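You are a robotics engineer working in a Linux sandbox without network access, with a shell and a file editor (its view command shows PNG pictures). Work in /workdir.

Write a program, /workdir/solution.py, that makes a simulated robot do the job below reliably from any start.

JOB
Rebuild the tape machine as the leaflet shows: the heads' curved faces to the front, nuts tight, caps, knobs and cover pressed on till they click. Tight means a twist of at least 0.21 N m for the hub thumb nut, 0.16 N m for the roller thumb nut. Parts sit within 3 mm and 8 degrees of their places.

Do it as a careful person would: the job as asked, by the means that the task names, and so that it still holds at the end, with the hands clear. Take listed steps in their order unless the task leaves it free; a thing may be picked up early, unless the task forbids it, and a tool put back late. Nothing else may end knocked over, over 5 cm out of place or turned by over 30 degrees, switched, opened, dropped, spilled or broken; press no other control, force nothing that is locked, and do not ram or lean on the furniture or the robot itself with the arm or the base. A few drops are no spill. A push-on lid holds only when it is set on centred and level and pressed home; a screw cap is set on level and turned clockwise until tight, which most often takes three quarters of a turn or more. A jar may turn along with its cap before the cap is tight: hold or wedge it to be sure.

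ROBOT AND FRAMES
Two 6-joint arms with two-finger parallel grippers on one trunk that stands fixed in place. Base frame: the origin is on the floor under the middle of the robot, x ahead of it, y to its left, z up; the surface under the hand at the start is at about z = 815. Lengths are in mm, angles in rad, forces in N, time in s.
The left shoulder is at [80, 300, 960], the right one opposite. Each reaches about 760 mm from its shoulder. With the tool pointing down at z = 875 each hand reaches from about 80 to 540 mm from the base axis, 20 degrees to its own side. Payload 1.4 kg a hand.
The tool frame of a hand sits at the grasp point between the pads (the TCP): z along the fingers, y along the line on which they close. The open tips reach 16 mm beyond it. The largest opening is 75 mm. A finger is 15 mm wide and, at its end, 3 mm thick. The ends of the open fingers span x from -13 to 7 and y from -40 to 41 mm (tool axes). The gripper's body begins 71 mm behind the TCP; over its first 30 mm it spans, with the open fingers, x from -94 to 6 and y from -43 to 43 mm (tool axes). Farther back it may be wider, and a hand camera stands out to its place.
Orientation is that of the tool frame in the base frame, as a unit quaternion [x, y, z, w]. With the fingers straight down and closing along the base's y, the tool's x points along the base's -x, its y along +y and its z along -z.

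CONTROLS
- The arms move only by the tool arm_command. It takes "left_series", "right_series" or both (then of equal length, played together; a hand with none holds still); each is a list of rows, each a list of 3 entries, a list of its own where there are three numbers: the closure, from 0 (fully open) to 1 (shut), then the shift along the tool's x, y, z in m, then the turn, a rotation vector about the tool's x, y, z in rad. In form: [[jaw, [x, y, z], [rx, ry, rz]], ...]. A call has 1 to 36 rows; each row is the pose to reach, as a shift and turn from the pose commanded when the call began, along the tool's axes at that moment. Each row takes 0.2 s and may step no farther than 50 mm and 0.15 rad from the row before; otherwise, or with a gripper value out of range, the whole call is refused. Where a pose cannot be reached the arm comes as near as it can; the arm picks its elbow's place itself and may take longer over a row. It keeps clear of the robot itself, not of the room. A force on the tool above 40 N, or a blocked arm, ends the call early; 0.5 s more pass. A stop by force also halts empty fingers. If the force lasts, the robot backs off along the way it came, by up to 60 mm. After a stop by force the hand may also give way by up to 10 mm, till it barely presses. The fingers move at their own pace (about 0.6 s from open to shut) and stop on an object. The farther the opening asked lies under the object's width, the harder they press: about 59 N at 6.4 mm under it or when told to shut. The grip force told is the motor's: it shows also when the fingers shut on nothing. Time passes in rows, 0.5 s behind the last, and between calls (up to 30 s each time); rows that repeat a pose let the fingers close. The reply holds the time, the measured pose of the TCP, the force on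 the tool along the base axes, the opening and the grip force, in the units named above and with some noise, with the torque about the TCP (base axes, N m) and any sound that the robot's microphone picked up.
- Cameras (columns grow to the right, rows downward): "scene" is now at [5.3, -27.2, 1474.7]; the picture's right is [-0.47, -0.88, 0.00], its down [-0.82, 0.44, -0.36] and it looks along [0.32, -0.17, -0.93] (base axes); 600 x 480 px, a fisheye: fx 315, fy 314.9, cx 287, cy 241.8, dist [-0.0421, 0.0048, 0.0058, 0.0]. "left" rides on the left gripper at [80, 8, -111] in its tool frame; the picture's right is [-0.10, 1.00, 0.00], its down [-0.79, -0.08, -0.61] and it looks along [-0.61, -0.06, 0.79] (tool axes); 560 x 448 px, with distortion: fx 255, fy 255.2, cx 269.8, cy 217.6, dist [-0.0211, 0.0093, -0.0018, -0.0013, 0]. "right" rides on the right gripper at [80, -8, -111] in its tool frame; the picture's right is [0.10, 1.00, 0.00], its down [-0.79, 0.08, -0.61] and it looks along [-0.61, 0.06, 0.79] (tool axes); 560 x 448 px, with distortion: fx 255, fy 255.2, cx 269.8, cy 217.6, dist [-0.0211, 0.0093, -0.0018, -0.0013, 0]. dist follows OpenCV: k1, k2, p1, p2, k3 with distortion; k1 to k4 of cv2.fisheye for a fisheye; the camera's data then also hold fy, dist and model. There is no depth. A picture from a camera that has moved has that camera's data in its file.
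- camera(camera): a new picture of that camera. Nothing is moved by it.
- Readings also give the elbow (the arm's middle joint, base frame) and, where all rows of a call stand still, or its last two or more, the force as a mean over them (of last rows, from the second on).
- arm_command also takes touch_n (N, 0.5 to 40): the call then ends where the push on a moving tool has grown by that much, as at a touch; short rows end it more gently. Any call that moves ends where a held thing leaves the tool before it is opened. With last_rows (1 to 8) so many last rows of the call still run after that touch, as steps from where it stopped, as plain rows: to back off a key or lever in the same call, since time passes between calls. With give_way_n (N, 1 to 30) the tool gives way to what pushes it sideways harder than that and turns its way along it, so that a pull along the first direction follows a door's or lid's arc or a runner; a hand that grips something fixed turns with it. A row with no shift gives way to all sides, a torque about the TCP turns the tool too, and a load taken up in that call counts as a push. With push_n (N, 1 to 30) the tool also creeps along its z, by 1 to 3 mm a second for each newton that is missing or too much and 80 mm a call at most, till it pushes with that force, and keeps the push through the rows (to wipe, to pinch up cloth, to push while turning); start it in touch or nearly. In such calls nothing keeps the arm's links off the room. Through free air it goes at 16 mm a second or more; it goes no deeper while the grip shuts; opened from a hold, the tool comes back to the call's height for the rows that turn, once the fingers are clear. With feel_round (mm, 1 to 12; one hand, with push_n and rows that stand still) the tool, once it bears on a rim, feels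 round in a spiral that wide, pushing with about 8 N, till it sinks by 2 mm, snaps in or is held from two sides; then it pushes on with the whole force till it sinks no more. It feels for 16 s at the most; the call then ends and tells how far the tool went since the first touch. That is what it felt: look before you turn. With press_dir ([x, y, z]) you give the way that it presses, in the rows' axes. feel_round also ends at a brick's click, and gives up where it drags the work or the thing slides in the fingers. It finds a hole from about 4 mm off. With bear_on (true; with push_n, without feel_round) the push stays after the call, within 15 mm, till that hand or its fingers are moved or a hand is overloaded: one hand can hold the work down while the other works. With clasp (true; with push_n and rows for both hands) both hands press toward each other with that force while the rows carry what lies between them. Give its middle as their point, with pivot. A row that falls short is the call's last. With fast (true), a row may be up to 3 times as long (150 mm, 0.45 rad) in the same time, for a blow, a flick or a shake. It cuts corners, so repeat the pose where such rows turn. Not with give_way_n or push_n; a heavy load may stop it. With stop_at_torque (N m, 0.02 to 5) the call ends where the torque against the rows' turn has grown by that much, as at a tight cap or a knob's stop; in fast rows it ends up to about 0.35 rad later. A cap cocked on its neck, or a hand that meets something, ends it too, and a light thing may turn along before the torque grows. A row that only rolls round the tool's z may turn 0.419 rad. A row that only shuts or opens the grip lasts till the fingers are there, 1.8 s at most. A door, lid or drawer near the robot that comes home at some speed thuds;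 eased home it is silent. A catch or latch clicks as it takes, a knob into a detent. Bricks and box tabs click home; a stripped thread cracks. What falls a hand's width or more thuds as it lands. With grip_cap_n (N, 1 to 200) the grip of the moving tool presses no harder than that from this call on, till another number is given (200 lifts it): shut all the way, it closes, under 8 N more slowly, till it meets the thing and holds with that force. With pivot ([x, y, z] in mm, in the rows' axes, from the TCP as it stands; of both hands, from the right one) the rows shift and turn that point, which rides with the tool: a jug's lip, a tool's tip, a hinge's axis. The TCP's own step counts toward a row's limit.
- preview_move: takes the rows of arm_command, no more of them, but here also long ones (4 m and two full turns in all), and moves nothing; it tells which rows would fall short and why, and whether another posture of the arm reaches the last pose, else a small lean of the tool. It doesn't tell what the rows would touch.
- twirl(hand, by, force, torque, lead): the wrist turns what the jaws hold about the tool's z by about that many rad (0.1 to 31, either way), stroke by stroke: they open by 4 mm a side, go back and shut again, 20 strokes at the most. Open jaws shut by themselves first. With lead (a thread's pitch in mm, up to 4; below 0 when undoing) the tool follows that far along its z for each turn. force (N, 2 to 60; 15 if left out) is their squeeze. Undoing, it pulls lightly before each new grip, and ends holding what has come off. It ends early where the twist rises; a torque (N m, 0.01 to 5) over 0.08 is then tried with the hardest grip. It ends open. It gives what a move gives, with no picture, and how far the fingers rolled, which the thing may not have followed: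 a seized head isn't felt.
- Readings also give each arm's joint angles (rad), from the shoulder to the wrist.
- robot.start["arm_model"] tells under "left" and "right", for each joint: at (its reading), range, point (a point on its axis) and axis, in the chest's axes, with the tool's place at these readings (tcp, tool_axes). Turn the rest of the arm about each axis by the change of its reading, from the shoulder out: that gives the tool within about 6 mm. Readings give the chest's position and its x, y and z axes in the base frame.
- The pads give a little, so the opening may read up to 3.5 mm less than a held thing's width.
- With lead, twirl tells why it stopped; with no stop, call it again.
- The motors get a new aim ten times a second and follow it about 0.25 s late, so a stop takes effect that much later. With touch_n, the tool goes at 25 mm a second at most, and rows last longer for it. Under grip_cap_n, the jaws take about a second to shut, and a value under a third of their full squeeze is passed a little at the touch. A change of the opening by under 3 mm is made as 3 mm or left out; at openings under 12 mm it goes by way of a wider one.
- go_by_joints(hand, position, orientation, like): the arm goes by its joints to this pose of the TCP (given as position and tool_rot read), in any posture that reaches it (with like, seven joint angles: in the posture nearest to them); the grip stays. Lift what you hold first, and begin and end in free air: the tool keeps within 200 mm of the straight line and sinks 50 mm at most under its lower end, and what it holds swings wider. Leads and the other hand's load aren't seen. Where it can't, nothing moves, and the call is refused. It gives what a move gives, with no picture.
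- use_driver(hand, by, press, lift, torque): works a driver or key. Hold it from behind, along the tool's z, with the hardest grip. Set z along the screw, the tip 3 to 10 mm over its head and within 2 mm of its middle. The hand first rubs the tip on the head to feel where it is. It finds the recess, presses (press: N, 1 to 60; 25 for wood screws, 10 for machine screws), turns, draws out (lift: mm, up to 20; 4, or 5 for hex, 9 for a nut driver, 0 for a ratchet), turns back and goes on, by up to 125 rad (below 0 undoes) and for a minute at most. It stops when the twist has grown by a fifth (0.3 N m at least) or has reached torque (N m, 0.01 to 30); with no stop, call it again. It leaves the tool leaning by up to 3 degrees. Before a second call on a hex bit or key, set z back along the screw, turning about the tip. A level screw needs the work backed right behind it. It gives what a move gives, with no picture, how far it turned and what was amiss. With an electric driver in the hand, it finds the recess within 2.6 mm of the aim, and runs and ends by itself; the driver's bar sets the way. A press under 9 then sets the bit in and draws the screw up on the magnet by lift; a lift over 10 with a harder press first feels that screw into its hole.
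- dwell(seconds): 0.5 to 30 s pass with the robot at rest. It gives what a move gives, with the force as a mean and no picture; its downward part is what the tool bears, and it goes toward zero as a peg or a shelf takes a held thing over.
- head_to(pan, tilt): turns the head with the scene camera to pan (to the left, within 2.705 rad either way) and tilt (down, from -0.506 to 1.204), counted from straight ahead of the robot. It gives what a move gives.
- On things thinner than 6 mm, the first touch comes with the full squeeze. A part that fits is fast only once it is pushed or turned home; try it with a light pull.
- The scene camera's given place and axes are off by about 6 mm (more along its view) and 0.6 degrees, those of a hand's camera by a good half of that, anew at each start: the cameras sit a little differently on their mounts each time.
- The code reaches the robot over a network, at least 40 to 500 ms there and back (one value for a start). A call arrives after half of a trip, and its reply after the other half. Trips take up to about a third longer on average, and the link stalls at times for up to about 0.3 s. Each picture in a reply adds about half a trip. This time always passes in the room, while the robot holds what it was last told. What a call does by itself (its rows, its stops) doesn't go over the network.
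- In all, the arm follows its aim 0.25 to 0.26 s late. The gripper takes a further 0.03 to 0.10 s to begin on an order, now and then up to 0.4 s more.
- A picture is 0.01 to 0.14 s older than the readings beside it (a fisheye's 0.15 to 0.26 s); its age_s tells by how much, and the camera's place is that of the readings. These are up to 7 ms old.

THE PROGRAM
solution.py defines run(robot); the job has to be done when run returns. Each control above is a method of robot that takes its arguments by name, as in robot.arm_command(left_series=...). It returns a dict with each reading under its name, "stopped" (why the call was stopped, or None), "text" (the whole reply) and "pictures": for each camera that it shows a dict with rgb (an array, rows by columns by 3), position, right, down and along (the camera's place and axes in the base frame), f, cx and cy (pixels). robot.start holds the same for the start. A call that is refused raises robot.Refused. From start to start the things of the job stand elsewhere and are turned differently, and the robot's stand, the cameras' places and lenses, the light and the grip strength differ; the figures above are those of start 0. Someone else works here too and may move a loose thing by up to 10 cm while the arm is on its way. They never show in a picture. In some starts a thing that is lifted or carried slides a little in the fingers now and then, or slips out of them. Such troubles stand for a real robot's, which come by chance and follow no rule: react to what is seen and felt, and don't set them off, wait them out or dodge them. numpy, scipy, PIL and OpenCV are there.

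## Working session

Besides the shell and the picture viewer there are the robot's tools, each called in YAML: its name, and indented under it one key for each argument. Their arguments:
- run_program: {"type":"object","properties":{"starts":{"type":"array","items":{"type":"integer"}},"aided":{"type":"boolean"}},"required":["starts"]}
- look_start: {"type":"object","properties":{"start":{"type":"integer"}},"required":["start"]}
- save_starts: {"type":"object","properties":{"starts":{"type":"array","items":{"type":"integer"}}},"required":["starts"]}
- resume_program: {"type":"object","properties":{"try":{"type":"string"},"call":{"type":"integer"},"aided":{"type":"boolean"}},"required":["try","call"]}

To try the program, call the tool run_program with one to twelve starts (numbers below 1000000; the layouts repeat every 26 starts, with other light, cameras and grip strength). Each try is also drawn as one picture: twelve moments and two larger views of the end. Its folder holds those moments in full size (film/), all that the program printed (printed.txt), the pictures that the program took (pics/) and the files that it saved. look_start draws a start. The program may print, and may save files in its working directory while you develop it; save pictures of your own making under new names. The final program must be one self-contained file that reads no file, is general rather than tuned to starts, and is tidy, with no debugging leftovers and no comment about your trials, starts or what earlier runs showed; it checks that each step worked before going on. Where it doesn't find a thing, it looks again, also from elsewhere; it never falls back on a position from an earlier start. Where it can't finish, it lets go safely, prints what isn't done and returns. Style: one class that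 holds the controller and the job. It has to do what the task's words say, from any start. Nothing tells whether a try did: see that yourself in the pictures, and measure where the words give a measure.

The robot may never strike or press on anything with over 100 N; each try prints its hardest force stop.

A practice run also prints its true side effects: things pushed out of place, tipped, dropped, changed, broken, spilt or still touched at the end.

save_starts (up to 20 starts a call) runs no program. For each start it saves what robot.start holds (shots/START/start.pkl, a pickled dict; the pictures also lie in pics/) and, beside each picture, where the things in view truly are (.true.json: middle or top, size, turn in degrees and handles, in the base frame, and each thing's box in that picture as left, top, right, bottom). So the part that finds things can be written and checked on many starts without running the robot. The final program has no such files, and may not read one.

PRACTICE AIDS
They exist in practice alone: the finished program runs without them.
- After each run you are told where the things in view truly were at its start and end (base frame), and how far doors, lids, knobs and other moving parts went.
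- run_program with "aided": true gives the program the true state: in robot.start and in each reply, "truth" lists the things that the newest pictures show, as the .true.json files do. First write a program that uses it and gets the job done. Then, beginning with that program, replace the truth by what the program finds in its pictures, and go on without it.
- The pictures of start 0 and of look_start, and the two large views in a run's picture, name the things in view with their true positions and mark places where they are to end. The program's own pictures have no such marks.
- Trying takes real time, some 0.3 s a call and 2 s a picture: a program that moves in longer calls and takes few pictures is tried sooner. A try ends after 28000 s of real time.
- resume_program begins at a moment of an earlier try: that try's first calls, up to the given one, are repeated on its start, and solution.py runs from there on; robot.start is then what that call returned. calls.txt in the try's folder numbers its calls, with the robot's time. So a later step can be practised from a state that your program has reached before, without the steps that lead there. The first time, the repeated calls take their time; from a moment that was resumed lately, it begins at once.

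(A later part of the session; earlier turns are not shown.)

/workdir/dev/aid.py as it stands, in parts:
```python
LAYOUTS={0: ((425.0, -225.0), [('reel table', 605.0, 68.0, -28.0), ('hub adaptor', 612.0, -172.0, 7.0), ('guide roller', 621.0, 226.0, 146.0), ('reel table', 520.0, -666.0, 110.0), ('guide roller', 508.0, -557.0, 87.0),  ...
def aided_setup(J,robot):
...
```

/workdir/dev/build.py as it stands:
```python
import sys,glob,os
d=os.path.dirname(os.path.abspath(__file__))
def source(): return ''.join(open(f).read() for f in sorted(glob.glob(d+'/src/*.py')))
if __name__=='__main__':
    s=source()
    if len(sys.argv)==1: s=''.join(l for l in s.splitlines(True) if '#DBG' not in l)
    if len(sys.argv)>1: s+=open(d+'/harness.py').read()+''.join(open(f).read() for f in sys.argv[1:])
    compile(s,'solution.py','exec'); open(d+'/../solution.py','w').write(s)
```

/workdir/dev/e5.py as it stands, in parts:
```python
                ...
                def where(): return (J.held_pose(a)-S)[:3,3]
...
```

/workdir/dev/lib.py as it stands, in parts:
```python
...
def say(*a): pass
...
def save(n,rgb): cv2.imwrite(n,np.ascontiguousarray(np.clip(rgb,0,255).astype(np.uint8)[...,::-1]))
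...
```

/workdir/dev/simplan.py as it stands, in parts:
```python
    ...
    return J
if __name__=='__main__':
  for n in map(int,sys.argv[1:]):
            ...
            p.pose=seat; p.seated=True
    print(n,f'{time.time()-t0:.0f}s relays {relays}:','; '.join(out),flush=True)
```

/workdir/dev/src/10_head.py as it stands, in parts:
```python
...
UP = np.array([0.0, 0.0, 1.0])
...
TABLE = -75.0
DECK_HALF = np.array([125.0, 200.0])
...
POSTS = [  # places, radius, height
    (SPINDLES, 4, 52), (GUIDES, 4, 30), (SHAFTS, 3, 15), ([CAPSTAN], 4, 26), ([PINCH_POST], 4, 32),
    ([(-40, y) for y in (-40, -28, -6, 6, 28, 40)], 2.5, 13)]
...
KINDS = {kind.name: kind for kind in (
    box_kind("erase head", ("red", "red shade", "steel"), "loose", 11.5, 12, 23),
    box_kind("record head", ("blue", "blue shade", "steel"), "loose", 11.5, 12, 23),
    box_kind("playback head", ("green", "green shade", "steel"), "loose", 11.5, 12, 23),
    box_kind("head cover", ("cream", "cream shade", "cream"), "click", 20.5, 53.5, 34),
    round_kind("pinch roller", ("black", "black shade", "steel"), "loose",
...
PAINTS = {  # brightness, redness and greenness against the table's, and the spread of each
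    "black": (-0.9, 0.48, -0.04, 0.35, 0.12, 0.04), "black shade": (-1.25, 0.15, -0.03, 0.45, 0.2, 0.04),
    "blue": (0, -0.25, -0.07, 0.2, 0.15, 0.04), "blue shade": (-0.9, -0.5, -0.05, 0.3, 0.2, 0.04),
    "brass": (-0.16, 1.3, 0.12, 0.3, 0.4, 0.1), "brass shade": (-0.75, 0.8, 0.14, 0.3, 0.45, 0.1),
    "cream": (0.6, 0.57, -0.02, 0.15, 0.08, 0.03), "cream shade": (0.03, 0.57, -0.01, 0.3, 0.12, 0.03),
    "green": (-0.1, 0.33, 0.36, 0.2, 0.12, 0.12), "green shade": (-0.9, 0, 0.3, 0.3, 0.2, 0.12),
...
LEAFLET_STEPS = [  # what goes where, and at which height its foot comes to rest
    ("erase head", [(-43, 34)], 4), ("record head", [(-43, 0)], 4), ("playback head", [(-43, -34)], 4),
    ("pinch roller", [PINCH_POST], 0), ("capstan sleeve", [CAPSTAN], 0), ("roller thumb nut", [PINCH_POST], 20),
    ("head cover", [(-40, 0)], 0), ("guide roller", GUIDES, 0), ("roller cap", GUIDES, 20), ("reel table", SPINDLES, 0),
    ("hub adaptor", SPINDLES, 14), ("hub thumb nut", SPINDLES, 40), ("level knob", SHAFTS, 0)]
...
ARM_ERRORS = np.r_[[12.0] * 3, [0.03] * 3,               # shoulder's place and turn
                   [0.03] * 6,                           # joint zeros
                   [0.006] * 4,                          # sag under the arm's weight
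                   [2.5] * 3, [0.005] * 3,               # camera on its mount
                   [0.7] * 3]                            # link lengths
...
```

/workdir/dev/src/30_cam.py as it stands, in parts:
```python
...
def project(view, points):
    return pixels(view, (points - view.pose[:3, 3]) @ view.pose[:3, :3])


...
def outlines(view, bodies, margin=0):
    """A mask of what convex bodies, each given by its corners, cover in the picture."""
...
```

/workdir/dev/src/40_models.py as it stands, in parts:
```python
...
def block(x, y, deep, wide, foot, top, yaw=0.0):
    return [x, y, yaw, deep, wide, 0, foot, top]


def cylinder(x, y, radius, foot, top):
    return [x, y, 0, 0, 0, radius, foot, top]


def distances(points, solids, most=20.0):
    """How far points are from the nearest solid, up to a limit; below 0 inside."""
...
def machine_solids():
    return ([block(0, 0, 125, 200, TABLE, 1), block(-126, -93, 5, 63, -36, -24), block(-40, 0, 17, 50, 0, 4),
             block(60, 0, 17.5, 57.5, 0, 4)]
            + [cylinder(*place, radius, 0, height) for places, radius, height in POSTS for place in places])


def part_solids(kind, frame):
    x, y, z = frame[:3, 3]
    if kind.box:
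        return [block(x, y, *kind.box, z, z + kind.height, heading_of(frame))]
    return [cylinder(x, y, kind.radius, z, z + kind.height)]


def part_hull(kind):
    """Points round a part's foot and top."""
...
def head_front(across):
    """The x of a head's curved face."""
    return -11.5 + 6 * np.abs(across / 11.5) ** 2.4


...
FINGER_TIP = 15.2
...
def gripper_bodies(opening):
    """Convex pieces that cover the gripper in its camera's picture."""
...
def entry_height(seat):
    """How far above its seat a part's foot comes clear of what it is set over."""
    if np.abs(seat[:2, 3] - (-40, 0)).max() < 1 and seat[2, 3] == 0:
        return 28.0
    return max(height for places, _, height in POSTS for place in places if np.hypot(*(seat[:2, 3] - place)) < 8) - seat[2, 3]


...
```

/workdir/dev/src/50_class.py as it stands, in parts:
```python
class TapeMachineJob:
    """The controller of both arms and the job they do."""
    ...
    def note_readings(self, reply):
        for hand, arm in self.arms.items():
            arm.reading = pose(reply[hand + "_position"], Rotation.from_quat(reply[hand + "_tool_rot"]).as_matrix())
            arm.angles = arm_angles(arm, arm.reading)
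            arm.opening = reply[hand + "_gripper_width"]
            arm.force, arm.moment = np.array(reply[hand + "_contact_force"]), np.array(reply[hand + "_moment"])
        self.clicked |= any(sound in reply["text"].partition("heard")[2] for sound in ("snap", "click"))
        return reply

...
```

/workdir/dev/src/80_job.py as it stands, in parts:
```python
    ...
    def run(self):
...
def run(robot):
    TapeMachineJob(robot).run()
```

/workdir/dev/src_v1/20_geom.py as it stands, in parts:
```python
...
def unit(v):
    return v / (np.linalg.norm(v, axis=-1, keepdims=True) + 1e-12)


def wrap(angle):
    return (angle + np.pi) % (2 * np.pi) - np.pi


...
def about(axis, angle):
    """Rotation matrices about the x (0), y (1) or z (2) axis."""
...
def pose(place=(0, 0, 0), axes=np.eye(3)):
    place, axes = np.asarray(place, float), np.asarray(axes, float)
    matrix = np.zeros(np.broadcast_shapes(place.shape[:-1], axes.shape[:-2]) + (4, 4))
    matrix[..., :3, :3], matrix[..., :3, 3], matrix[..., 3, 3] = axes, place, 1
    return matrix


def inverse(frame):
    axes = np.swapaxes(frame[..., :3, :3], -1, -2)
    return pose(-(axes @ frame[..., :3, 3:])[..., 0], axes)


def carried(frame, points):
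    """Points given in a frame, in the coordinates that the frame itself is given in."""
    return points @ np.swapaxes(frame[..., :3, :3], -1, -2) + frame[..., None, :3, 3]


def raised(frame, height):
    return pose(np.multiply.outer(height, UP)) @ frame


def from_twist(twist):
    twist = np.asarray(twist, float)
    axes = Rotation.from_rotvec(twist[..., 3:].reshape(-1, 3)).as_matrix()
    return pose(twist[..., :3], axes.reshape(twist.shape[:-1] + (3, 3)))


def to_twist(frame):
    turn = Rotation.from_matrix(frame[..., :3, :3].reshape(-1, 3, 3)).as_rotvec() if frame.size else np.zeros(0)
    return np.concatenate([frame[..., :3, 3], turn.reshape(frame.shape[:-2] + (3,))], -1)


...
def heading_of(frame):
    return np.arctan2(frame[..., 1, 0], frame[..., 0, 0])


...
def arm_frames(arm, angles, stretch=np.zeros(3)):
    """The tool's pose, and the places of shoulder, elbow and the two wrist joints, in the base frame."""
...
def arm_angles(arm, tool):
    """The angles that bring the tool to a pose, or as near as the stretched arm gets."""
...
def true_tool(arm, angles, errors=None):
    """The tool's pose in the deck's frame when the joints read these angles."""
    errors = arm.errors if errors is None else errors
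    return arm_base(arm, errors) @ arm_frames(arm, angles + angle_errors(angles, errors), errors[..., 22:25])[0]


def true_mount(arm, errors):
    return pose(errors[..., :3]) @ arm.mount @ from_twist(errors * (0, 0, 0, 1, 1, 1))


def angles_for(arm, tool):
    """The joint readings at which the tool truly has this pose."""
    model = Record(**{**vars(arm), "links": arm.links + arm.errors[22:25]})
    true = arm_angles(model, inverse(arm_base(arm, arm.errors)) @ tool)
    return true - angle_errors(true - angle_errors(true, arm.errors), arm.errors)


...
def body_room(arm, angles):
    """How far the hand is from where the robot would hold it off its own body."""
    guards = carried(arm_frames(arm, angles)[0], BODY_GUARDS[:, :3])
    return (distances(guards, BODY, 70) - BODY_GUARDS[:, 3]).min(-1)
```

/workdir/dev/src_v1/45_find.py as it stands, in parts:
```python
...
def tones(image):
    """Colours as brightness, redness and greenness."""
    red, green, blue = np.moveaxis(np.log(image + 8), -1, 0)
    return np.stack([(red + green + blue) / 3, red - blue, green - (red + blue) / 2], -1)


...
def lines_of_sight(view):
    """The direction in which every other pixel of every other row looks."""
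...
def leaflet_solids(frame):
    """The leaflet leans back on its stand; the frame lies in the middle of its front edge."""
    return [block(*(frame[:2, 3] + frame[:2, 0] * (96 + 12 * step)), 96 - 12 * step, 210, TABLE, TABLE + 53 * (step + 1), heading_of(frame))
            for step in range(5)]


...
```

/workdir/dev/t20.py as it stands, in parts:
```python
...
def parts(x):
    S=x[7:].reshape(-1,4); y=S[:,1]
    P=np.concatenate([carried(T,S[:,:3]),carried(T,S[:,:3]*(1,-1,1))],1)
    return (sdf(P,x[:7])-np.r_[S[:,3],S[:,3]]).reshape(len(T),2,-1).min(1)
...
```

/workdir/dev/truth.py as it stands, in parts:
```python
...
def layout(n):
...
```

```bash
            spot = SEARCH_SPOTS.reshape(-1, 2)[np.argmax(gaussian_filter(chances, 2.5))]
            touches.append(self.peck(arm, seat, spot, top, lift))
            if abs(touches[-1][2] - top) > SUNK_IN:
                return touches[-1][2] < top
        return False

    def thread_on(self, arm, seat):
        """Find the post with the held part.

        The first touch is made beside the post's middle, to feel its height.  The camera judges distance worst: what
        the height was out by moves the guess along its line of sight, and the doubt is longest along that line.
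        """
        part, entry, touches = arm.load, entry_height(seat), []
        for _ in range(4):
            view = self.look(arm)
            fit = self.measure_held(view, part)
            if fit.share < 0.45:
                raise Trouble(f"the {part.kind.name} does not sit well in the fingers")
            self.note_bias(arm)
            if not touches or fit.moved:
                part.in_hand = fit.in_hand
                sight = unit((view.tool @ part.in_hand - view.pose)[:3, 3])
                touches = [self.peck(arm, seat, 3.4 * unit(view.tool[:2, 1]), entry, 10, 11)]
            error = max(touch[2] for touch in touches) - entry
            middle = sight[:2] * error * sight[2] / (sight[2] ** 2 + 0.28)
            doubt = 0.65 ** 2 * np.eye(2) + 1.2 ** 2 * np.outer(sight[:2], sight[:2])
            if error < -7 or self.seek_hole(arm, seat, touches, middle, doubt, 8, 7):
                error = max(touch[2] for touch in touches) - entry if error > -7 else 0
                say('  IN',part.kind.name,len(touches),'sight',sight,'across',unit(view.tool[:2,1]),'middle',middle,'landed',touches[-1],'top',round(error,2)) #DBG
                correction = pose((*-touches[-1][:2], -error))
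                part.in_hand = inverse(self.tool(arm)) @ correction @ self.held_pose(arm)
                return
            self.follow(arm, self.carrying(arm, seat, (0, 0), np.array([entry + error + 9])), 15)
        raise Trouble(f"the {part.kind.name} did not go onto its post")

    def slide_down(self, arm, seat):
        """Take the held part down its post.  Where it catches on a shoulder, feel for the way over that."""
        spot, height = np.zeros(2), (self.held_pose(arm) - seat)[2, 3]
        for _ in range(5):
            aim = max(height - 24, -6)
            self.follow(arm, self.carrying(arm, seat, spot, np.linspace(height, aim, 5)), 6)
            landed = (self.held_pose(arm) - seat)[:3, 3]
            say('  home',landed,arm.force) #DBG
            if landed[2] > max(aim + 6, 11):
                touches = [landed]
                if not self.seek_hole(arm, seat, touches, np.zeros(2), np.eye(2), 5, 6):
                    return
                landed = touches[-1]
                spot = landed[:2]
            elif aim < 0:
                return
            height = landed[2]

    def set_on_post(self, arm, seat):
        """Carry the held part to its seat and leave it there, as far down as it goes by itself."""
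        part = arm.load
        frame = self.best_seating(arm, inverse(part.in_hand), arm.width, part.kind, seat, self.solids()).frame
        self.travel(arm, raised(frame @ inverse(part.in_hand), entry_height(seat) + 12))
        self.clicked = False
        self.thread_on(arm, frame)
        if part.kind.fit != "screw":
            self.slide_down(arm, frame)
        part.seat = seat
        self.let_go(arm, part, raised(frame, (self.held_pose(arm) - seat)[2, 3]))

    def turning_arc(self, kind, seat):
        """The hand that can turn a nut farthest in one stroke, and its tool's poses along that stroke."""
        headings, solids, best = -np.arange(0, 4 * np.pi, ARC_STEP), self.solids(), (-np.inf, None, None)
        solids = [solid for solid in solids if np.hypot(*(solid[:2] - seat[:2, 3])) > 3 or solid[7] < seat[2, 3] + 1]
        for arm in self.arms.values():
            for pitch in PITCHES[3:]:
                tools = seat @ holds(kind, headings, pitch, STYLES[0])[0]
                angles = angles_for(arm, tools)
                free = (joint_room(arm, angles) > 0.12) & (joint_room(arm, angles_for(arm, raised(tools, 35))) > 0.03)
                if free.any():
                    free[free] = self.clearance(arm, angles[free], kind.grip + 12, solids) > 2
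                ends = np.flatnonzero(np.diff(np.r_[False, free, False])).reshape(-1, 2)
                for first, last in ends:
                    score = min((last - first) * ARC_STEP, 2.7) * (1 - 0.3 * abs(pitch)) * (1 + 0.15 * (arm is self.working))
                    spare = max(0, (last - first - 54) // 2)
                    if score > best[0]:
                        best = (score, arm, tools[first + spare:last - spare])
        if best[0] < 0.2:
            raise Trouble("no hand can turn the nut")
        return best[1:]

    def twist_felt(self, arm, seat):
        """The torque on the hand about an upright axis."""
        lever = self.deck[:3, :3] @ (self.tool(arm) - seat)[:3, 3] / 1000
        return (arm.moment + np.cross(lever, arm.force))[2]

    def tighten(self, part):
        """Turn a nut clockwise, stroke by stroke, and return whether it has come tight.

        The strokes are brisk while the nut stands high, then watchful, and once the twist rises they are cut into
        small steps till it is well over the mark.
        """
        kind, seat = part.kind, part.seat
        arm, arc = self.turning_arc(kind, seat)
        height, at, lead = (part.pose - seat)[2, 3], len(arc) // 2, ARC_STEP * kind.pitch / (2 * np.pi)
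        say('  arc',arm.hand,len(arc)*ARC_STEP,np.arccos(-arc[0,2,2]).round(2),height.round(1)) #DBG
        self.use(arm)
        arm.jaw = kind.grip + 12
        self.travel(arm, raised(arc[at], height + 18))
        self.look(arm)
        self.settle(arm, raised(arc[at], height + 16), 1.5)
        self.shift(arm, raised(arc[at], height), wait=False)
        arc = inverse(arm.offset) @ arc
        self.set_jaw(arm, 0)
        free, wary, firm, turned = [0.06], 0, 0, 0.0
        while firm < 8 and turned < 70 and abs(arm.opening - kind.grip + 1) < 4:
            brisk = not wary and height - len(arc) * lead > 1.2
            if at == len(arc) - 1:
                at = 0
                self.set_jaw(arm, kind.grip + 12, wait=False)
                self.follow(arm, angles_for(arm, raised(arc[::-1], height)), 56, wait=False, fast=True)
                self.set_jaw(arm, 0, wait=not brisk, fast=True)
            last = min(at + 2, len(arc) - 1) if wary else len(arc) - 1
            path = angles_for(arm, raised(arc[at + 1:last + 1], height - (3 if turned < 4 else 1)))
            if brisk:
                self.follow(arm, path, 56, fast=True)
            elif wary:
                self.follow(arm, path, 28)
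            elif self.follow(arm, path, 28, may_stop=True, stop_at_torque=0.35):
                wary, last = 4, at + np.argmin(np.abs(wrap(heading_of(arc[at:]) - heading_of(true_tool(arm, arm.angles)))))
            twist = self.twist_felt(arm, seat) - np.median(free)
            if not wary:
                free.append(twist + np.median(free))
            wary = 4 if twist > 0.17 else max(wary - 1, 0)
            firm = firm + (4 if twist > 0.42 else 1) if twist > 1.5 * kind.torque else 0
            turned, height, at = turned + (last - at) * ARC_STEP, max(0, height - (last - at) * lead), last
            say('  turn',round(turned,1),'h',round(height,1),'twist',twist.round(2),np.median(free).round(2),(self.tool(arm)-arm.offset@arc[at])[:3,3].round(1),arm.opening,wary) #DBG
        self.let_go(arm, part, raised(seat, height))
        return self.measure_height(arm, part) < 2 and firm >= 8

    @staticmethod
    def bearing(arm, angles, point):
        """How far beyond these angles the joints must be told to go for the tool to bear down on a point with 1 N."""
        tools = true_tool(arm, angles + np.vstack([np.zeros(6), 1e-5 * np.eye(6)]))
        moves = carried(tools[1:] @ inverse(tools[0]), point[None])[:, 0] - point
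        return -moves[:, 2] / 1e-5 / 1000 / JOINT_STIFFNESS

    def press_home(self, part):
        """Press on a part's top with the shut fingers, harder and harder, and return whether it has clicked."""
        top, solids = part.pose[:3, 3] + part.kind.height * UP, self.solids(without=part)
        heading, pitch = (a.ravel() for a in np.meshgrid(HEADINGS, np.arange(-3, 8) / 10))
        corners = vectors(np.interp(pitch, (-0.1, 0.1), (-5, 5.5)), 0, FINGER_TIP)
        tools = pose(top, tool_axes(heading, pitch)) @ pose(-corners)
        options = []
        for arm in self.arms.values():
            costs = self.rate(arm, tools, np.tile(15 * UP, (len(tools), 1)), 0, solids) + 2 * (arm is not self.working)
            for i in np.argsort(costs)[:60]:
                angles = angles_for(arm, tools[i])
                pressing = angles + 38 * self.bearing(arm, angles, top)
                options.append((costs[i] + max(3 - min(joint_room(arm, pressing) * 100, body_room(arm, pressing)), 0), arm, tools[i]))
        cost, arm, tool = min(options, key=lambda option: option[0])
        self.use(arm)
        arm.jaw = 0
        self.travel(arm, raised(tool, 12))
        self.look(arm)
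        self.settle(arm, raised(tool, 10), 1.5)
        above = self.aimed(arm)
        self.shift(arm, tool, wait=False)
        angles, last = arm_angles(arm, arm.aim), 0
        push = self.bearing(arm, angles, top)
        for force in (15, 22, 28, 34, 39, 44):
            stopped = self.follow(arm, angles + np.outer(np.linspace(last, force, 5)[1:], push), 10, may_stop=True)
            say('  push',force,(self.tool(arm)-tool)[:3,3].round(1),arm.force,stopped,self.clicked) #DBG
            last = force
            if self.clicked or stopped:
                break
        if not stopped:
            self.follow(arm, angles + np.outer(np.linspace(last, 0, 8)[1:], push), 25, wait=False)
        self.move_straight(arm, raised(above, 15), 15)
        return self.measure_height(arm, part) < 2.5 and self.clicked
E
cat > src/80_job.py <<'E'

    # -------------------------------------------------------------------------------------------------------- the job

    def get_ready(self):
        """Find the machine and the parts, and let each arm learn its errors from pictures of the deck."""
        for arm in self.arms.values():
            self.follow(arm, np.linspace(arm.angles, self.parking_angles(arm), 25)[1:])
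        self.find_deck()
        self.survey_with_head()
        for arm in self.arms.values():
            self.use(arm)
            foot = carried(arm.base, arm.foot[None])[0] * (1, 1, 0)
            distance, bearing = np.linalg.norm(foot), np.arctan2(-foot[1], -foot[0])
            for out, height, turn, pitch in ((480, 150, 0, 0.3), (440, 120, -0.7, 0.1), (400, 120, 0.7, -0.1)):
                place = foot * (1 - min(out, distance + (out - 480) * 0.75) / distance) + height * UP
                tools = pose(place, tool_axes(bearing + turn * arm.side, pitch + np.arange(10) * 0.06))
                self.travel(arm, tools[np.argmax(joint_room(arm, angles_for(arm, tools)) > 0.03)])
                self.observe(self.look(arm))
            if len(arm.sightings) < 2:
                raise Trouble(f"the {arm.hand} hand's camera does not see the deck")
        for _ in range(10):
            if all(len(self.loose_parts(KINDS[name])) >= len(places) for name, places, _ in LEAFLET_STEPS):
                break
            self.survey_with_hands()

    def loose_parts(self, kind):
        return [part for part in self.parts if part.kind is kind and not part.seated]

    def choose(self, kind, seats):
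        """The part and the seat to go on with.  Where no such part is known, look for one."""
        for attempt in range(30):
            if self.loose_parts(kind):
                break
            say('  search',kind.name,attempt,(self.sharpness<0.2).sum()) #DBG
            if attempt % 10 == 0:
                self.sharpness *= 0.3 if attempt else 1
                self.survey_with_head()
            else:
                self.survey_with_hands()
        else:
            raise Trouble(f"no {kind.name} was found")

        def cost(part, seat):
            if part.seat is not None:
                return -np.inf if part.seat is seat else np.inf
            side = seat[1, 3] - np.mean([other[1, 3] for other in seats])
            return (-side * part.pose[1, 3] / 100 + 100 * part.moves - 300 * min(part.sharpness, 0.3)
                    + 150 * (self.working.side * carried(self.deck, part.pose[None, :3, 3])[0, 1] < 0))

        return min(((part, seat) for part in self.loose_parts(kind) for seat in seats), key=lambda pair: cost(*pair))

    def advance(self, part, seat):
        """Take a part one move nearer to being fitted."""
        kind = part.kind
        height = (part.pose - seat)[2, 3]
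        if part.seat is seat and kind.fit != "loose" and height < entry_height(seat) - 1:
            part.seated = self.tighten(part) if kind.fit == "screw" else self.press_home(part)
            return
        plan = self.plan_move(part, seat)
        say('==',kind.name,self.robot.t,len(self.robot.log),part.pose[:2,3].round(),plan.direct,plan.pick and (plan.pick.arm.hand,round(plan.pick.cost,1),round(plan.cost,1),'pitch',np.arctan2(-plan.pick.hold[2,0],-plan.pick.hold[2,2]).round(1),'blind'*plan.pick.blind)) #DBG
        if plan.pick is None:
            part.moves += 1
            self.observe(self.look_for(part.pose[None, :3, 3] + kind.height / 2 * UP))
            raise Trouble(f"no hand can take hold of the {kind.name}")
        if not self.approach(part, plan.pick):
            say('  changed',part.kind.name,part.pose[:2,3].round()) #DBG
            return
        self.pick_up(part, plan.pick)
        if plan.direct:
            self.set_on_post(plan.pick.arm, seat)
            height = self.measure_height(plan.pick.arm, part)
            part.seated = height < 2 and (kind.fit == "loose" or kind.fit == "click" and self.clicked)
        else:
            self.put_down(plan.pick.arm, plan.frame)

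    def free_hands(self, seat):
        """After a mishap: stand a part that is still held in a safe place, and let go of anything else."""
        for arm in self.arms.values():
            part = arm.load
            self.send(arm, arm.aim[None], may_stop=True)
            if part and arm.opening < 5:
                arm.load = None
                self.forget(part, part.pose, self.tool(arm))
            elif part:
                above = (self.held_pose(arm) - seat)[:3, 3]
                if np.hypot(*above[:2]) < 15 and above[2] < entry_height(seat) + 5:
                    self.move_straight(arm, raised(self.aimed(arm), entry_height(seat) + 12 - above[2]), 12)
                frames, onward = self.waiting_places(part, seat, self.solids())
                self.put_down(arm, self.best_put(arm, inverse(part.in_hand), arm.width, frames, part.kind.height + 10,
                                                 self.solids(), onward).frame)
            elif arm.jaw == 0 and arm.opening > 5:
                self.set_jaw(arm, arm.opening + 9, wait=False)
                self.move_straight(arm, raised(self.aimed(arm), 25), 15)

    def fit_all(self, kind, seats):
        """Fit the parts of one kind, trying again after each mishap."""
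        for _ in range(12 * len(seats)):
            part, seat = self.choose(kind, seats)
            try:
                self.advance(part, seat)
            except Trouble as trouble:
                say('  TROUBLE',self.robot.t,trouble) #DBG
                print(f"{kind.name}: {trouble}; trying again")
                for _ in range(3):
                    with suppress(Trouble):
                        self.free_hands(seat)
                        break
            if part.seated:
                seats = [other for other in seats if other is not seat]
            if not seats:
                return
        raise Trouble(f"a {kind.name} could not be fitted")

    def run(self):
        steps = list(LEAFLET_STEPS)
        try:
            self.get_ready()
            while steps:
                name, places, height = steps[0]
                self.fit_all(KINDS[name], [pose((*place, height)) for place in places])
                steps.pop(0)
            print("The tape machine is rebuilt.")
        except Trouble as trouble:
            print(f"Stopped: {trouble}.  Not done: {', '.join(name for name, _, _ in steps)}.")
        for arm in self.arms.values():
            with suppress(Trouble):
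                self.park(arm)


def run(robot):
    TapeMachineJob(robot).run()
E
python3 - <<'E'
from ed import *
sub('src/10_head.py',"from types import","from contextlib import suppress\nfrom types import")
span('src/55_see.py',"    def forget(self","    def survey_with_head",'''    def forget(self, part, *frames):
        """Give up a part's place; the table round it, and round other poses, wants looking at again."""
        self.parts = [other for other in self.parts if other is not part]
        for frame in frames or [part.pose]:
            self.sharpness[np.linalg.norm((self.spots - frame[:3, 3])[:, :2], axis=1) < 150] = 0

''')
sub('src/50_class.py',"jaw=FULL_OPENING, load=None,","jaw=FULL_OPENING, load=None, width=0.0,")
E
python3 build.py && python3 -c "import lib"
```

```text
(no output)
```

```bash
cd /workdir/dev; cat > fake.py <<'E'
"""offline fake robot: kinematics, crude contacts, ray-cast pictures.  python3 fake.py [-v] [-e events] layout..."""
import sys,time,lib,traceback
from lib import *
exec(open('aid.py').read().split('\n')[0])
START=pickle.load(open('/workdir/shots/12/start.pkl','rb'))
TT=tones(np.array([55.,100,140]))
def paint(n):
    m,r,g=TT+PAINTS[n][:3]; return np.exp([m+r/2-g/3,m+2*g/3,m-r/2-g/3])-8
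def cast(o,d,shape,size):
    with np.errstate(all='ignore'):
        lo,hi=(size[0]-o)/d,(size[1]-o)/d; a,b=np.minimum(lo,hi),np.maximum(lo,hi)
        if shape=='cyl':
            A=d[...,0]**2+d[...,1]**2; B=o[0]*d[...,0]+o[1]*d[...,1]; D=B*B-A*(o[0]**2+o[1]**2-size[1][0]**2); q=np.sqrt(D)
            a[...,0]=a[...,1]=(-B-q)/A; b[...,0]=b[...,1]=(-B+q)/A
        t=a.max(-1); return np.where((t<b.min(-1))&(t>0),t,np.inf),a.argmax(-1)
def part_prims(k,F):
    top,side,patch=(paint(k.paints[i]) for i in (0,1,-1)); out=[]
    if k.box:
        d,w=k.box; head=k.name!='head cover'
        out.append((F,'box',((-5.5 if head else -d,-w,0),(d,w,k.height)),top,side))
        if head:
            for y in (11.3,10,8.3,6,3.5): out.append((F,'box',((head_front(y-.6),-y,0),(-5.5,y,k.height)),patch,patch*.7))
        return out
    P=k.profile
    for (r0,z0,_),(r1,z1,_) in zip(P,P[1:]):
        if z1>z0:
            n=1 if abs(r1-r0)<.6 else 3
            for i in range(n): r=r0+(r1-r0)*(i+.5)/n; out.append((F,'cyl',((-r,-r,z0+(z1-z0)*i/n),(r,r,z0+(z1-z0)*(i+1)/n)),top,side))
    if k.name=='pinch roller': out.append((F,'cyl',((-9.3,-9.3,-.02),(9.3,9.3,20.02)),patch,patch))
    out.append((F,'cyl',((-4.1,-4.1,-.04),(4.1,4.1,k.height+.04 if P[-1,0] else 1)),side*.35,side*.35))
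    return out
class Fake:
    Refused=Refused
    def __init__(s,n,seed=0,events=''):
        s.rng=R=np.random.default_rng(seed*100+n); s.t=0; s.log=[]; s.events=events; s.bumps=[]; s.calls=0; s.pics=0; s.keep=None
        d,T=LAYOUTS[n%26]; s.deck=pose((*d,815.)); s.start=START; J=TapeMachineJob(s); s.arms=J.arms; s.parts=[]; s.pan,s.tilt=0,1.2; s.clear=J.clearance
        s.fix=machine_solids()+[block(0,0,2000,2000,TABLE-100,TABLE),block(-d[0],-d[1],163,420,-37,40)]; I=np.eye(4); c=lambda *a:np.array(a,float)
        s.static=[(I,'box',((-215,-670,-110),(495,670,TABLE)),c(55,100,140),c(40,60,80)),(I,'box',((-124.7,-187.5,TABLE),(124.3,187.5,0)),c(170,168,155),c(30,30,32)),
            (I,'box',((-57,-50,0),(-23.2,50,3.56)),c(170,125,25),c(110,80,15)),(inverse(s.deck),'box',((-163,-420,778),(163,420,855)),c(50,50,52),c(35,35,35))]
        for y in (1,-1):
            s.static+=[(I,'box',((-125,min(y*187.5,y*199.6),TABLE),(125,max(y*187.5,y*199.6),1.44)),c(130,80,55),c(100,55,35)),(pose((59.9,y*29.94,0)),'box',((-17.24,-27.27,0),(17.24,27.27,3.69)),c(25,25,25),c(20,20,20)),
              (pose((59.96,y*29.94,0)),'box',((-15.15,-25.2,0),(15.15,25.2,3.72)),c(235,230,190),c(20,20,20)),(pose((55,y*115,0)),'cyl',((-36.3,-36.3,0),(36.3,36.3,.01)),c(70,70,70),c(70,70,70)),(pose((55,y*115,0)),'cyl',((-35.3,-35.3,0),(35.3,35.3,.02)),c(170,168,155),c(170,168,155))]
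        for pl,r,h in POSTS:
            for p in pl: s.static.append((pose((*p,0)),'cyl',((-r,-r,0),(r,r,h)),c(150,150,150),c(110,110,110)))
        for name,x,y,yaw in T:
            F=pose((x-d[0],y-d[1],TABLE),about(2,np.radians(yaw+90)))
            if name in KINDS: s.parts.append(Record(kind=KINDS[name],pose=F,seat=None,home=False,turned=0,held=None))
            elif name=='leaflet':
                s.static.append((F@pose((-96,0,0),about(1,.42)),'box',((0,-210,0),(3,210,290)),c(230,230,220),c(225,225,215))); s.fix+=leaflet_solids(F@pose((-96,0,0)))
            elif 'spool' in name or 'reel' in name: s.static.append((F,'cyl',((-89,-89,0),(89,89,14)),c(200,50,40),c(120,40,40))); s.fix.append(cylinder(*F[:2,3],89,TABLE,TABLE+14))
        for name,places,z in LEAFLET_STEPS:
            for _ in range(len(places)-sum(p.kind.name==name for p in s.parts)): s.parts.append(Record(kind=KINDS[name],pose=s.free_spot(np.array([0,R.choice([-330,330]),TABLE]),120,30),seat=None,home=False,turned=0,held=None))
        s.seats=[(name,pose((*p,z))) for name,places,z in LEAFLET_STEPS for p in places]
        for a in s.arms.values():
            a.base=inverse(s.deck); a.errors=ARM_ERRORS*R.normal(size=25)*.6; a.cmd=a.reading; a.q=a.angles.copy(); a.fric=R.uniform(.001,.005,6); a.op=75.; a.load=a.nut=None; a.mz=0; a.stick=None
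        s.start={**START,**s.reply()}
    def solids(s,*skip): return s.fix+[o for p in s.parts if not p.held and not any(p is k for k in skip) for o in s.psol(p)]
    def psol(s,p):
        if p.pose[2,2]>.99: return part_solids(p.kind,p.pose)
        h=carried(p.pose,part_hull(p.kind)); (x,y),(a,b),t=cv2.minAreaRect(h[:,:2].astype(np.float32)); return [block(x,y,a/2,b/2,h[:,2].min(),h[:,2].max(),np.radians(t))]
    def free_spot(s,c,r,room,skip=None):
        while True:
            p=c+np.r_[s.rng.uniform(-r,r,2),0]
            if distances(p[None]+5*UP,[o for o in s.solids(skip) if o[7]>TABLE],99)[0]>room and p[0]>-190: return pose(p,about(2,s.rng.uniform(0,6.3)))
            r+=.5
    def reply(s,stopped=None,text=''):
        r=dict(stopped=stopped,text=text,time=s.t,pictures={}); s.log.append(0)
        for h,a in s.arms.items():
            T=arm_frames(a,getattr(a,'qr',a.q))[0]; r.update({h+'_position':T[:3,3].round(1),h+'_tool_rot':Rotation.from_matrix(T[:3,:3]).as_quat(),h+'_gripper_width':a.op,h+'_contact_force':[0,0,0],h+'_moment':[0,0,a.mz]})
        return r
    def floor(s,p,F):
        """height at which a part at this pose is borne"""
        if p.seat is None and F[2,2]>.9:
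            for name,S in s.seats:
                miss=np.hypot(*(F-S)[:2,3]); top=S[2,3]+entry_height(S)
                if name==p.kind.name and miss<12 and F[2,3]>top-15:
                    if F[2,3]>=top or miss>1.25 or p.kind.box and abs(wrap(heading_of(F)*(1+(name=='head cover'))))>.15 or getattr(p,'ontop',0): p.ontop=F[2,3]<top; return top
                    p.seat=S; p.past=False
        if p.seat is not None:
            S=p.seat; top=S[2,3]+entry_height(S)
            if F[2,3]>top: p.seat=None; return top
            if p.kind.fit=='screw': return top-3.7-(top-3.7-S[2,3])*min(p.turned/37.7,1)
            if p.kind.fit=='click' and not p.home: return S[2,3]+3.5
            if p.kind.name in('pinch roller','reel table','hub adaptor') and not p.past:
                if F[2,3]>=top-12 or np.hypot(*(F-S)[:2,3])>.9 or getattr(p,'ontop',0): p.ontop=F[2,3]<top-12; return top-12
                p.past=True
            return S[2,3]
        return (0 if (np.abs(F[:2,3])<DECK_HALF).all() else TABLE)+F[2,3]-carried(F,part_hull(p.kind))[:,2].min()
    def rest(s,p,random=False):
        F=p.pose; ups=np.vstack([UP,-UP,np.eye(3)[:2],-np.eye(3)[:2]]) if p.kind.box else np.array([UP,-UP,unit(F[2,:3]*(1,1,0)+(1e-3,0,0))])
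        u=ups[s.rng.integers(len(ups))] if random else ups[np.argmax(ups@F[2,:3])]; c=F[:3,3]+F[:3,2]*p.kind.height/2
        R=Rotation.align_vectors([UP],[F[:3,:3]@u])[0].as_matrix()@F[:3,:3]; p.pose=pose(c-R[:,2]*p.kind.height/2,R)
        if p.seat is not None:
            p.pose[:2,3]=p.seat[:2,3]; p.past=p.past or s.rng.random()<.7
        p.ontop=1; p.pose[2,3]=s.floor(p,p.pose)
    def arm_command(s,left_series=None,right_series=None,fast=False,stop_at_torque=None):
        a=s.arms['left' if left_series else 'right']; rows=left_series or right_series; c0=a.cmd; s.t+=.8; s.calls+=1; text=''; last=c0
        assert 0<len(rows)<=36
        for jaw,sh,rv in rows:
            g=c0@from_twist(np.r_[np.array(sh)*1000,rv]); st=to_twist(inverse(last)@g); last=g
            if np.linalg.norm(st[:3])>50*(1+2*fast) or np.linalg.norm(st[3:])>.15*(1+2*fast) or not 0<=jaw<=1: raise Refused(f'step {st}')
        for jaw,sh,rv in rows:
            s.t+=.2; g=c0@from_twist(np.r_[np.array(sh)*1000,rv]); q=arm_angles(a,g); lim=a.limits.copy(); lim[0,2]=.2; qc=np.clip(q,*lim); a.cmd=arm_frames(a,qc)[0]
            if np.abs(a.cmd-g).max()>.5: text+=f'out of reach, approached as far as the arm can: joint {np.abs(q-qc).argmax()} short {np.abs(a.cmd-g).max():.0f}\n'
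            elif body_room(a,q[None])[0]<-2 and a.stick is None: s.bumps.append(f'body@{s.t:.0f}')
            before=true_tool(a,getattr(a,'qr',a.q)); a.q=np.clip(a.q,qc-a.fric,qc+a.fric); T=true_tool(a,a.q); p=a.load; want=75*(1-jaw); skip=[p,a.nut]
            if p:
                F=T@p.held[0]; lift=max(0,s.floor(p,F)-F[2,3]); T=raised(T,lift); p.pose=T@p.held[0]
                if p.pose[2,3]>p.held[1]+70 and p.seat is None and not p.held[2]:
                    p.held[2]=True; u=s.rng.random()
                    if 's' in s.events and u<.25: p.held[0]=inverse(T)@raised(p.pose,-5); say('   [slip]')
                    elif ('d' in s.events or 'D' in s.events) and u>.85:
                        p.held=a.load=None; p.pose[:2,3]=s.free_spot(p.pose[:3,3]*(1,1,0)+TABLE*UP,40,p.kind.radius+8,p)[:2,3]; s.rest(p,'D' in s.events); a.op=0; a.qr=a.q; a.cmd=arm_frames(a,a.q)[0]; say('   [drop]',p.pose[2,:3],p.pose[:3,3])
                        return s.reply('the held thing left the tool','heard: thud')
            elif a.nut:
                n=a.nut; n.turned-=wrap(heading_of(T)-heading_of(before)); n.turned=min(n.turned,38.2); n.pose[2,3]=s.floor(n,n.pose); a.mz=.06+max(0,n.turned-37.7)*1.5; n.home=n.turned>37.7+n.kind.torque/1.5
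            elif a.op<1:
                tip=carried(T,np.array([(0,0,FINGER_TIP)]))[0]
                for o in s.parts:
                    if o.seat is not None and o.kind.fit=='click' and (a.stick is not None and a.stick[1] is o or a.stick is None and np.hypot(*(tip-o.pose[:3,3])[:2])<12):
                        depth=o.pose[2,3]+o.kind.height-tip[2]; skip.append(o)
                        if depth>0:
                            a.stick=a.stick or (before,o); T=a.stick[0]
                            if depth>45 and not o.home: o.home=True; o.pose[2,3]=o.seat[2,3]; text+='heard: snap\n'
                        else: a.stick=None
            a.qr=angles_for(a,T)
            if want>a.op and (p or a.nut):
                if p:
                    p.held=None; z=p.pose[2,3]; s.rest(p)
                    if z-p.pose[2,3]>15 and p.seat is None: s.bumps.append(f'let fall {p.kind.name}')
                a.load=a.nut=None; a.mz=0
            if not(a.load or a.nut):
                for o in s.parts if want<a.op else ():
                    L=inverse(T)@o.pose; H=carried(L,part_hull(o.kind)); c=H.mean(0); w=np.ptp(H[:,1]) if o.kind.box or abs(L[1,2])>.5 else o.kind.grip
                    if not o.held and abs(c[1])<a.op/2+3 and H[:,0].min()<3 and H[:,0].max()>-12 and abs(c[0])<o.kind.radius+4 and -35<H[:,2].min()<FINGER_TIP-2 and want<w and (o.seat is None or not any(k.seat is not None and np.hypot(*(k.seat-o.seat)[:2,3])<3 and k.seat[2,3]>o.seat[2,3] for k in s.parts)):
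                        skip.append(o)
                        if o.kind.box:
                            L=pose(c)@pose(axes=Rotation.align_vectors([[0,1,0]],[L[:3,np.argmax(abs(L[1,:3]))]*np.sign(L[1,np.argmax(abs(L[1,:3]))])])[0].as_matrix())@pose(-c)@L if np.abs(L[1,:3]).max()<.999 else L
                            w=np.ptp(carried(L,part_hull(o.kind))[:,1])
                        want=w-1.5
                        if o.seat is not None and o.kind.fit=='screw': a.nut=o
                        else: L[1,3]-=c[1]; o.held=[L,o.pose[2,3],False]; a.load=o; o.ontop=0
                        s.t+=.4; break
                a.op=want
            if 'm' in s.events and not a.load and s.rng.random()<.02:
                for o in s.parts:
                    if o.pose[2,3]==TABLE and 100<np.linalg.norm((o.pose-T)[:3,3])<200 and not getattr(s,'moved',0)>2 and a.op>10:
                        s.moved=getattr(s,'moved',0)+1; o.pose=s.free_spot(o.pose[:3,3],70,o.kind.radius+25,o); say('   [moved]',o.kind.name,o.pose[:2,3]); break
            load=a.load and a.load.seat is None and not a.load.ontop and carried(a.load.held[0],part_hull(a.load.kind))
            gap=s.clear(a,a.qr[None],a.op,s.solids(*skip),load if isinstance(load,np.ndarray) else None)[0]
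            if gap<-1.5 and a.stick is None and gap<body_room(a,a.qr[None])[0]-1.5: s.bumps.append(f'{gap:.0f}@{s.t:.0f}'); say('   [bump]',round(gap,1),T[:3,3].round(),a.op)
            if stop_at_torque and a.mz>stop_at_torque+.06: a.cmd=arm_frames(a,a.qr)[0]; return s.reply('torque',text)
        return s.reply(None,text)
    def head_to(s,pan,tilt): s.pan,s.tilt=pan,tilt; s.t+=1.7; return s.reply()
    def dwell(s,seconds): s.t+=seconds+1; return s.reply()
    def camera(s,camera):
        P=dict(START['pictures'][camera]); s.t+=.4; s.pics+=1
        if camera=='scene':
            R=about(2,s.pan)@about(1,s.tilt)@np.array([[0,0,1],[-1,0,0],[0,-1,0.]]); told=pose(about(2,s.pan)@(30,-22,1480),R); true=inverse(s.deck)@told@from_twist((3,-2,4,.006,-.005,.003))
        else:
            a=s.arms[camera]; q=getattr(a,'qr',a.q); told=arm_frames(a,q)[0]@a.mount; T=true_tool(a,q); true=T@true_mount(a,a.errors[16:22])
        v=Record(image=np.zeros(P['rgb'].shape,np.float32),pose=true,focal=np.array([P['f'],P['fy']]),centre=np.array([P['cx'],P['cy']]),fisheye=P['model']=='fisheye',distortion=np.array(P['dist']))
        H,W=v.image.shape[:2]
        if not hasattr(s,'rays'+camera):
            big=Record(**{**vars(v),'image':np.zeros((2*H,2*W)),'focal':2*v.focal,'centre':2*v.centre+.5,'pose':np.eye(4)}); setattr(s,'rays'+camera,lines_of_sight(big).astype(np.float32))
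        rays=getattr(s,'rays'+camera); Z=np.full((H,W),np.inf,np.float32); im=v.image; im[:]=(150,125,90)
        for F,shape,size,top,side in s.static+[x for p in s.parts for x in part_prims(p.kind,p.pose)]:
            size=np.array(size,np.float32); C=carried(F,np.array([(x,y,z) for x in np.linspace(*size[:,0],3) for y in np.linspace(*size[:,1],3) for z in size[:,2]])); z=(C-true[:3,3])@true[:3,2]
            if z.max()<0: continue
            px=project(v,C); x0,y0,x1,y1=(0,0,W,H) if z.min()<40 or np.ptp(size,axis=0).max()>200 else np.r_[px.min(0)-4,px.max(0)+5].astype(int).clip(0,(W,H,W,H))
            if x1<=x0 or y1<=y0: continue
            L=(inverse(F)@true).astype(np.float32); t,face=cast(L[:3,3],rays[y0:y1,x0:x1]@L[:3,:3].T,shape,size); m=t<Z[y0:y1,x0:x1]
            Z[y0:y1,x0:x1][m]=t[m]; lit=(face[m]==2) if abs(F[2,2])>.7 else (face[m]!=2); im[y0:y1,x0:x1][m]=np.where(lit[:,None],top,side)
        if camera!='scene':
            m=outlines(v,[carried(T,b+np.outer(np.sign(b[:,1]),(0,.2,0))) for b in gripper_bodies(a.op)])>0; im[m&(Z>(125 if a.load else 60))]=(32,32,34)
        im=(cv2.GaussianBlur(im,(0,0),.7)+s.rng.normal(0,1.5,im.shape)).clip(0,255).astype(np.uint8); s.keep=im
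        P.update(rgb=im,position=told[:3,3],right=told[:3,0],down=told[:3,1],along=told[:3,2]); r=s.reply(); r['pictures']={camera:P}; return r
    def verdict(s):
        bad=[p.kind.name for p in s.parts if p.seat is None or abs(p.pose[2,3]-p.seat[2,3])>1 or p.kind.fit!='loose' and not p.home]
        return f"sim {s.t:.0f}s calls {s.calls} pics {s.pics} bad {bad if len(bad)<4 else len(bad)} bumps {len(s.bumps)} {s.bumps[:5]}"
def _rec(m):
    def f(J,*a,**k): v=m(J,*a,**k); v.call=len(J.robot.log); return v
    return f
TapeMachineJob.look=_rec(TapeMachineJob.look); TapeMachineJob.check=lambda J,p:''
if __name__=='__main__':
    A=sys.argv[1:]; ev=A[A.index('-e')+1] if '-e' in A else ''
    for n in [int(x) for x in A if x.isdigit()]:
        out=open(f'fk/{n}.txt','w',buffering=1); say=lib.say=lambda *a:print(*a,file=out); lib.print=lambda *a:print('PRINT',*a,file=out)
        t0=time.time(); F=Fake(n,n//26,ev)
        try: TapeMachineJob(F).run()
        except Exception: say(traceback.format_exc()); print(traceback.format_exc()[-500:])
        if F.keep is not None: save(f'fk/{n}.png',F.keep)
        txt=open(f'fk/{n}.txt').read(); print(n,f'{time.time()-t0:.0f}s',F.verdict(),'troubles',txt.count('TROUBLE'),'changed',txt.count('changed'),'search',txt.count('search'),[l[6:120] for l in txt.split('\n') if 'Stopped' in l],flush=True)
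E
mkdir -p fk; python3 -c "
exec(open('aid.py').read().split('\n')[0]); print(set(t[0] for n in LAYOUTS for t in LAYOUTS[n][1]))"; OMP_NUM_THREADS=1 timeout 550 python3 fake.py 12; tail -30 fk/12.txt | cut -c1-170
```

```text
{'roller thumb nut', 'leaflet', 'alignment tape spool', 'record head', 'playback head', 'roller cap', 'pinch roller', 'hub thumb nut', 'medium diffuser block', 'reel table', 'hub adaptor', 'head cover', 'level knob', 'guide roller', 'erase head', 'capstan sleeve'}
Traceback (most recent call last):
  File "/workdir/dev/fake.py", line 190, in <module>
    try: TapeMachineJob(F).run()
         ~~~~~~~~~~~~~~~~~~~~~^^
  File "src", line 1884, in run
  File "src", line 1864, in fit_all
  File "src", line 1824, in advance
TypeError: can't multiply sequence by non-int of type 'numpy.bool'

12 24s sim 48s calls 9 pics 10 bad 19 bumps 0 [] troubles 0 changed 0 search 0 []
Traceback (most recent call last):
  File "/workdir/dev/fake.py", line 190, in <module>
    try: TapeMachineJob(F).run()
         ~~~~~~~~~~~~~~~~~~~~~^^
  File "src", line 1884, in run
  File "src", line 1864, in fit_all
  File "src", line 1824, in advance
TypeError: can't multiply sequence by non-int of type 'numpy.bool'
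```

```bash
cd /workdir/dev; sed -i "s/'blind'\*plan.pick.blind/'blind'*bool(plan.pick.blind)/" src/80_job.py; python3 -c "
exec(open('aid.py').read().split('\n')[0]); print([(n,t) for n in LAYOUTS for t in LAYOUTS[n][1] if 'diffuser' in t[0]][:5], sum('spool' in t[0] for n in LAYOUTS for t in LAYOUTS[n][1]))"; OMP_NUM_THREADS=1 timeout 550 python3 fake.py 12; grep -v 'settle\|peck\|turn ' fk/12.txt | head -40| cut -c1-150
```

```text
[(21, ('medium diffuser block', 430.0, 883.0, -89.0))] 27
12 174s sim 1140s calls 333 pics 110 bad [] bumps 2 ['-2@716', '-2@716'] troubles 0 changed 0 search 0 []
== erase head 48.40000000000011 28 [-70. 321.] True ('left', np.float64(0.0), np.float64(0.1), 'pitch', np.float64(0.1), '')
  measure 31 False [1.3 0.4 0.3] [ 0.7 -0.1 -0.4  0.  -0. ] 103 105
  measure 34 False [1.1 0.4 0.3] [ 1.1 -0.9 -0.5 -0.  -0. ] 104 105
  down [-1.04  1.28 -3.86]
  grip 21.978264537648332 23.0 [ 0.01 -0.2   0.03]
  held 37 True [ 3.4  0.  -4.1] [-0.5  0.1 -0.8 -0.2] 81 105
  IN erase head 3 sight [-0.05 -0.6  -0.8 ] across [1.   0.01] middle [-0.03 -0.4 ] landed [-0.08 -0.63  4.31] top -0.74
  home [-0.01 -0.16 -0.04] [0 0 0]
  height 43 True -0.3 felt -0.0 [-0.1 -0.1] 103 105 
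== record head 81.4000000000004 43 [-126.  266.] True ('right', np.float64(1.0), np.float64(1.3), 'pitch', np.float64(0.4), '')
  measure 47 False [0.8 0.1 0.8] [ 0.8  0.7 -0.1 -0.  -0. ] 121 129
  measure 51 False [1.9 0.4 0.7] [-0.3  0.1 -0.1 -0.  -0. ] 105 105
  down [-0.77 -1.99 -3.38]
  grip 21.565410881440002 23.0 [ 0.07 -0.01  0.02]
  held 54 True [ 0.1  0.  -0.2] [-0.1 -0.3  0.5 -0.1] 72 105
  IN record head 2 sight [-0.06  0.78 -0.62] across [-1. -0.] middle [-0.03  0.44] landed [ 0.32 -0.07  1.35] top -0.6
  home [ 0.05 -0.04 -0.02] [0 0 0]
  height 59 True -0.1 felt -0.0 [0.  0.1] 103 105 
== playback head 120.00000000000078 59 [-33. 256.] True ('left', np.float64(3.2), np.float64(4.7), 'pitch', np.float64(0.4), '')
  measure 63 True [0.2 0.3 0.2] [ 0.6 -1.  -0.3  0.  -0. ] 115 115
  measure 66 True [0.2 0.3 0.2] [ 0.7 -1.  -0.3  0.  -0. ] 95 95
  down [ 0.25  0.57 -3.01]
  grip 22.712015322273743 24.0 [ 0.68 -0.94  0.59]
  held 69 True [ 1.4 -0.5 -1. ] [-0.1 -0.3 -0.3 -1. ] 90 95
  IN playback head 2 sight [ 0.75 -0.06 -0.65] across [0. 1.] middle [-0.69  0.05] landed [-1.12 -1.19  6.77] top 0.99
  home [-0.1  -0.3   0.02] [0 0 0]
  height 74 True 0.0 felt 0.0 [-0.  -0.2] 94 95 
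== pinch roller 152.40000000000006 74 [-162. -187.] True ('right', np.float64(5.0), np.float64(5.3), 'pitch', np.float64(-0.4), '')
  measure 77 False [0.4 0.3 1. ] [-0.  -0.4 -0.   0.  -0. ] 114 114
  measure 81 True [0.4 0.4 0.7] [ 0.2 -0.2 -0.  -0.  -0. ] 114 114
  down [-2.43  0.79 -1.01]
  grip 34.5 36.0 [-0.15  0.06  0.16]
  held 85 True [ 0.  -0.2 -0.3] [ 0.   0.  -0.  -0.2] 110 114
  IN pinch roller 2 sight [-0.06  0.15 -0.99] across [-0.99 -0.12] middle [-0.05  0.12] landed [ 0.24 -0.29 24.74] top -1.02
  home [ 0.06 -0.08  2.45] [0 0 0]
  home [ 0.13 -0.12  0.08] [0 0 0]
  height 91 True 2.2 felt 0.1 [ 0.1 -0.5] 105 114 
== pinch roller 193.3999999999986 91 [-66. -94.] True ('right', np.float64(0.0), np.float64(0.8), 'pitch', np.float64(0.0), '')
  measure 93 True [0.1 0.1 0.2] [-0.7 -0.6 -0.3  0.  -0. ] 101 101
  measure 96 True [0.  0.1 0.2] [-0.1 -0.  -0.3  0.  -0. ] 100 100
```

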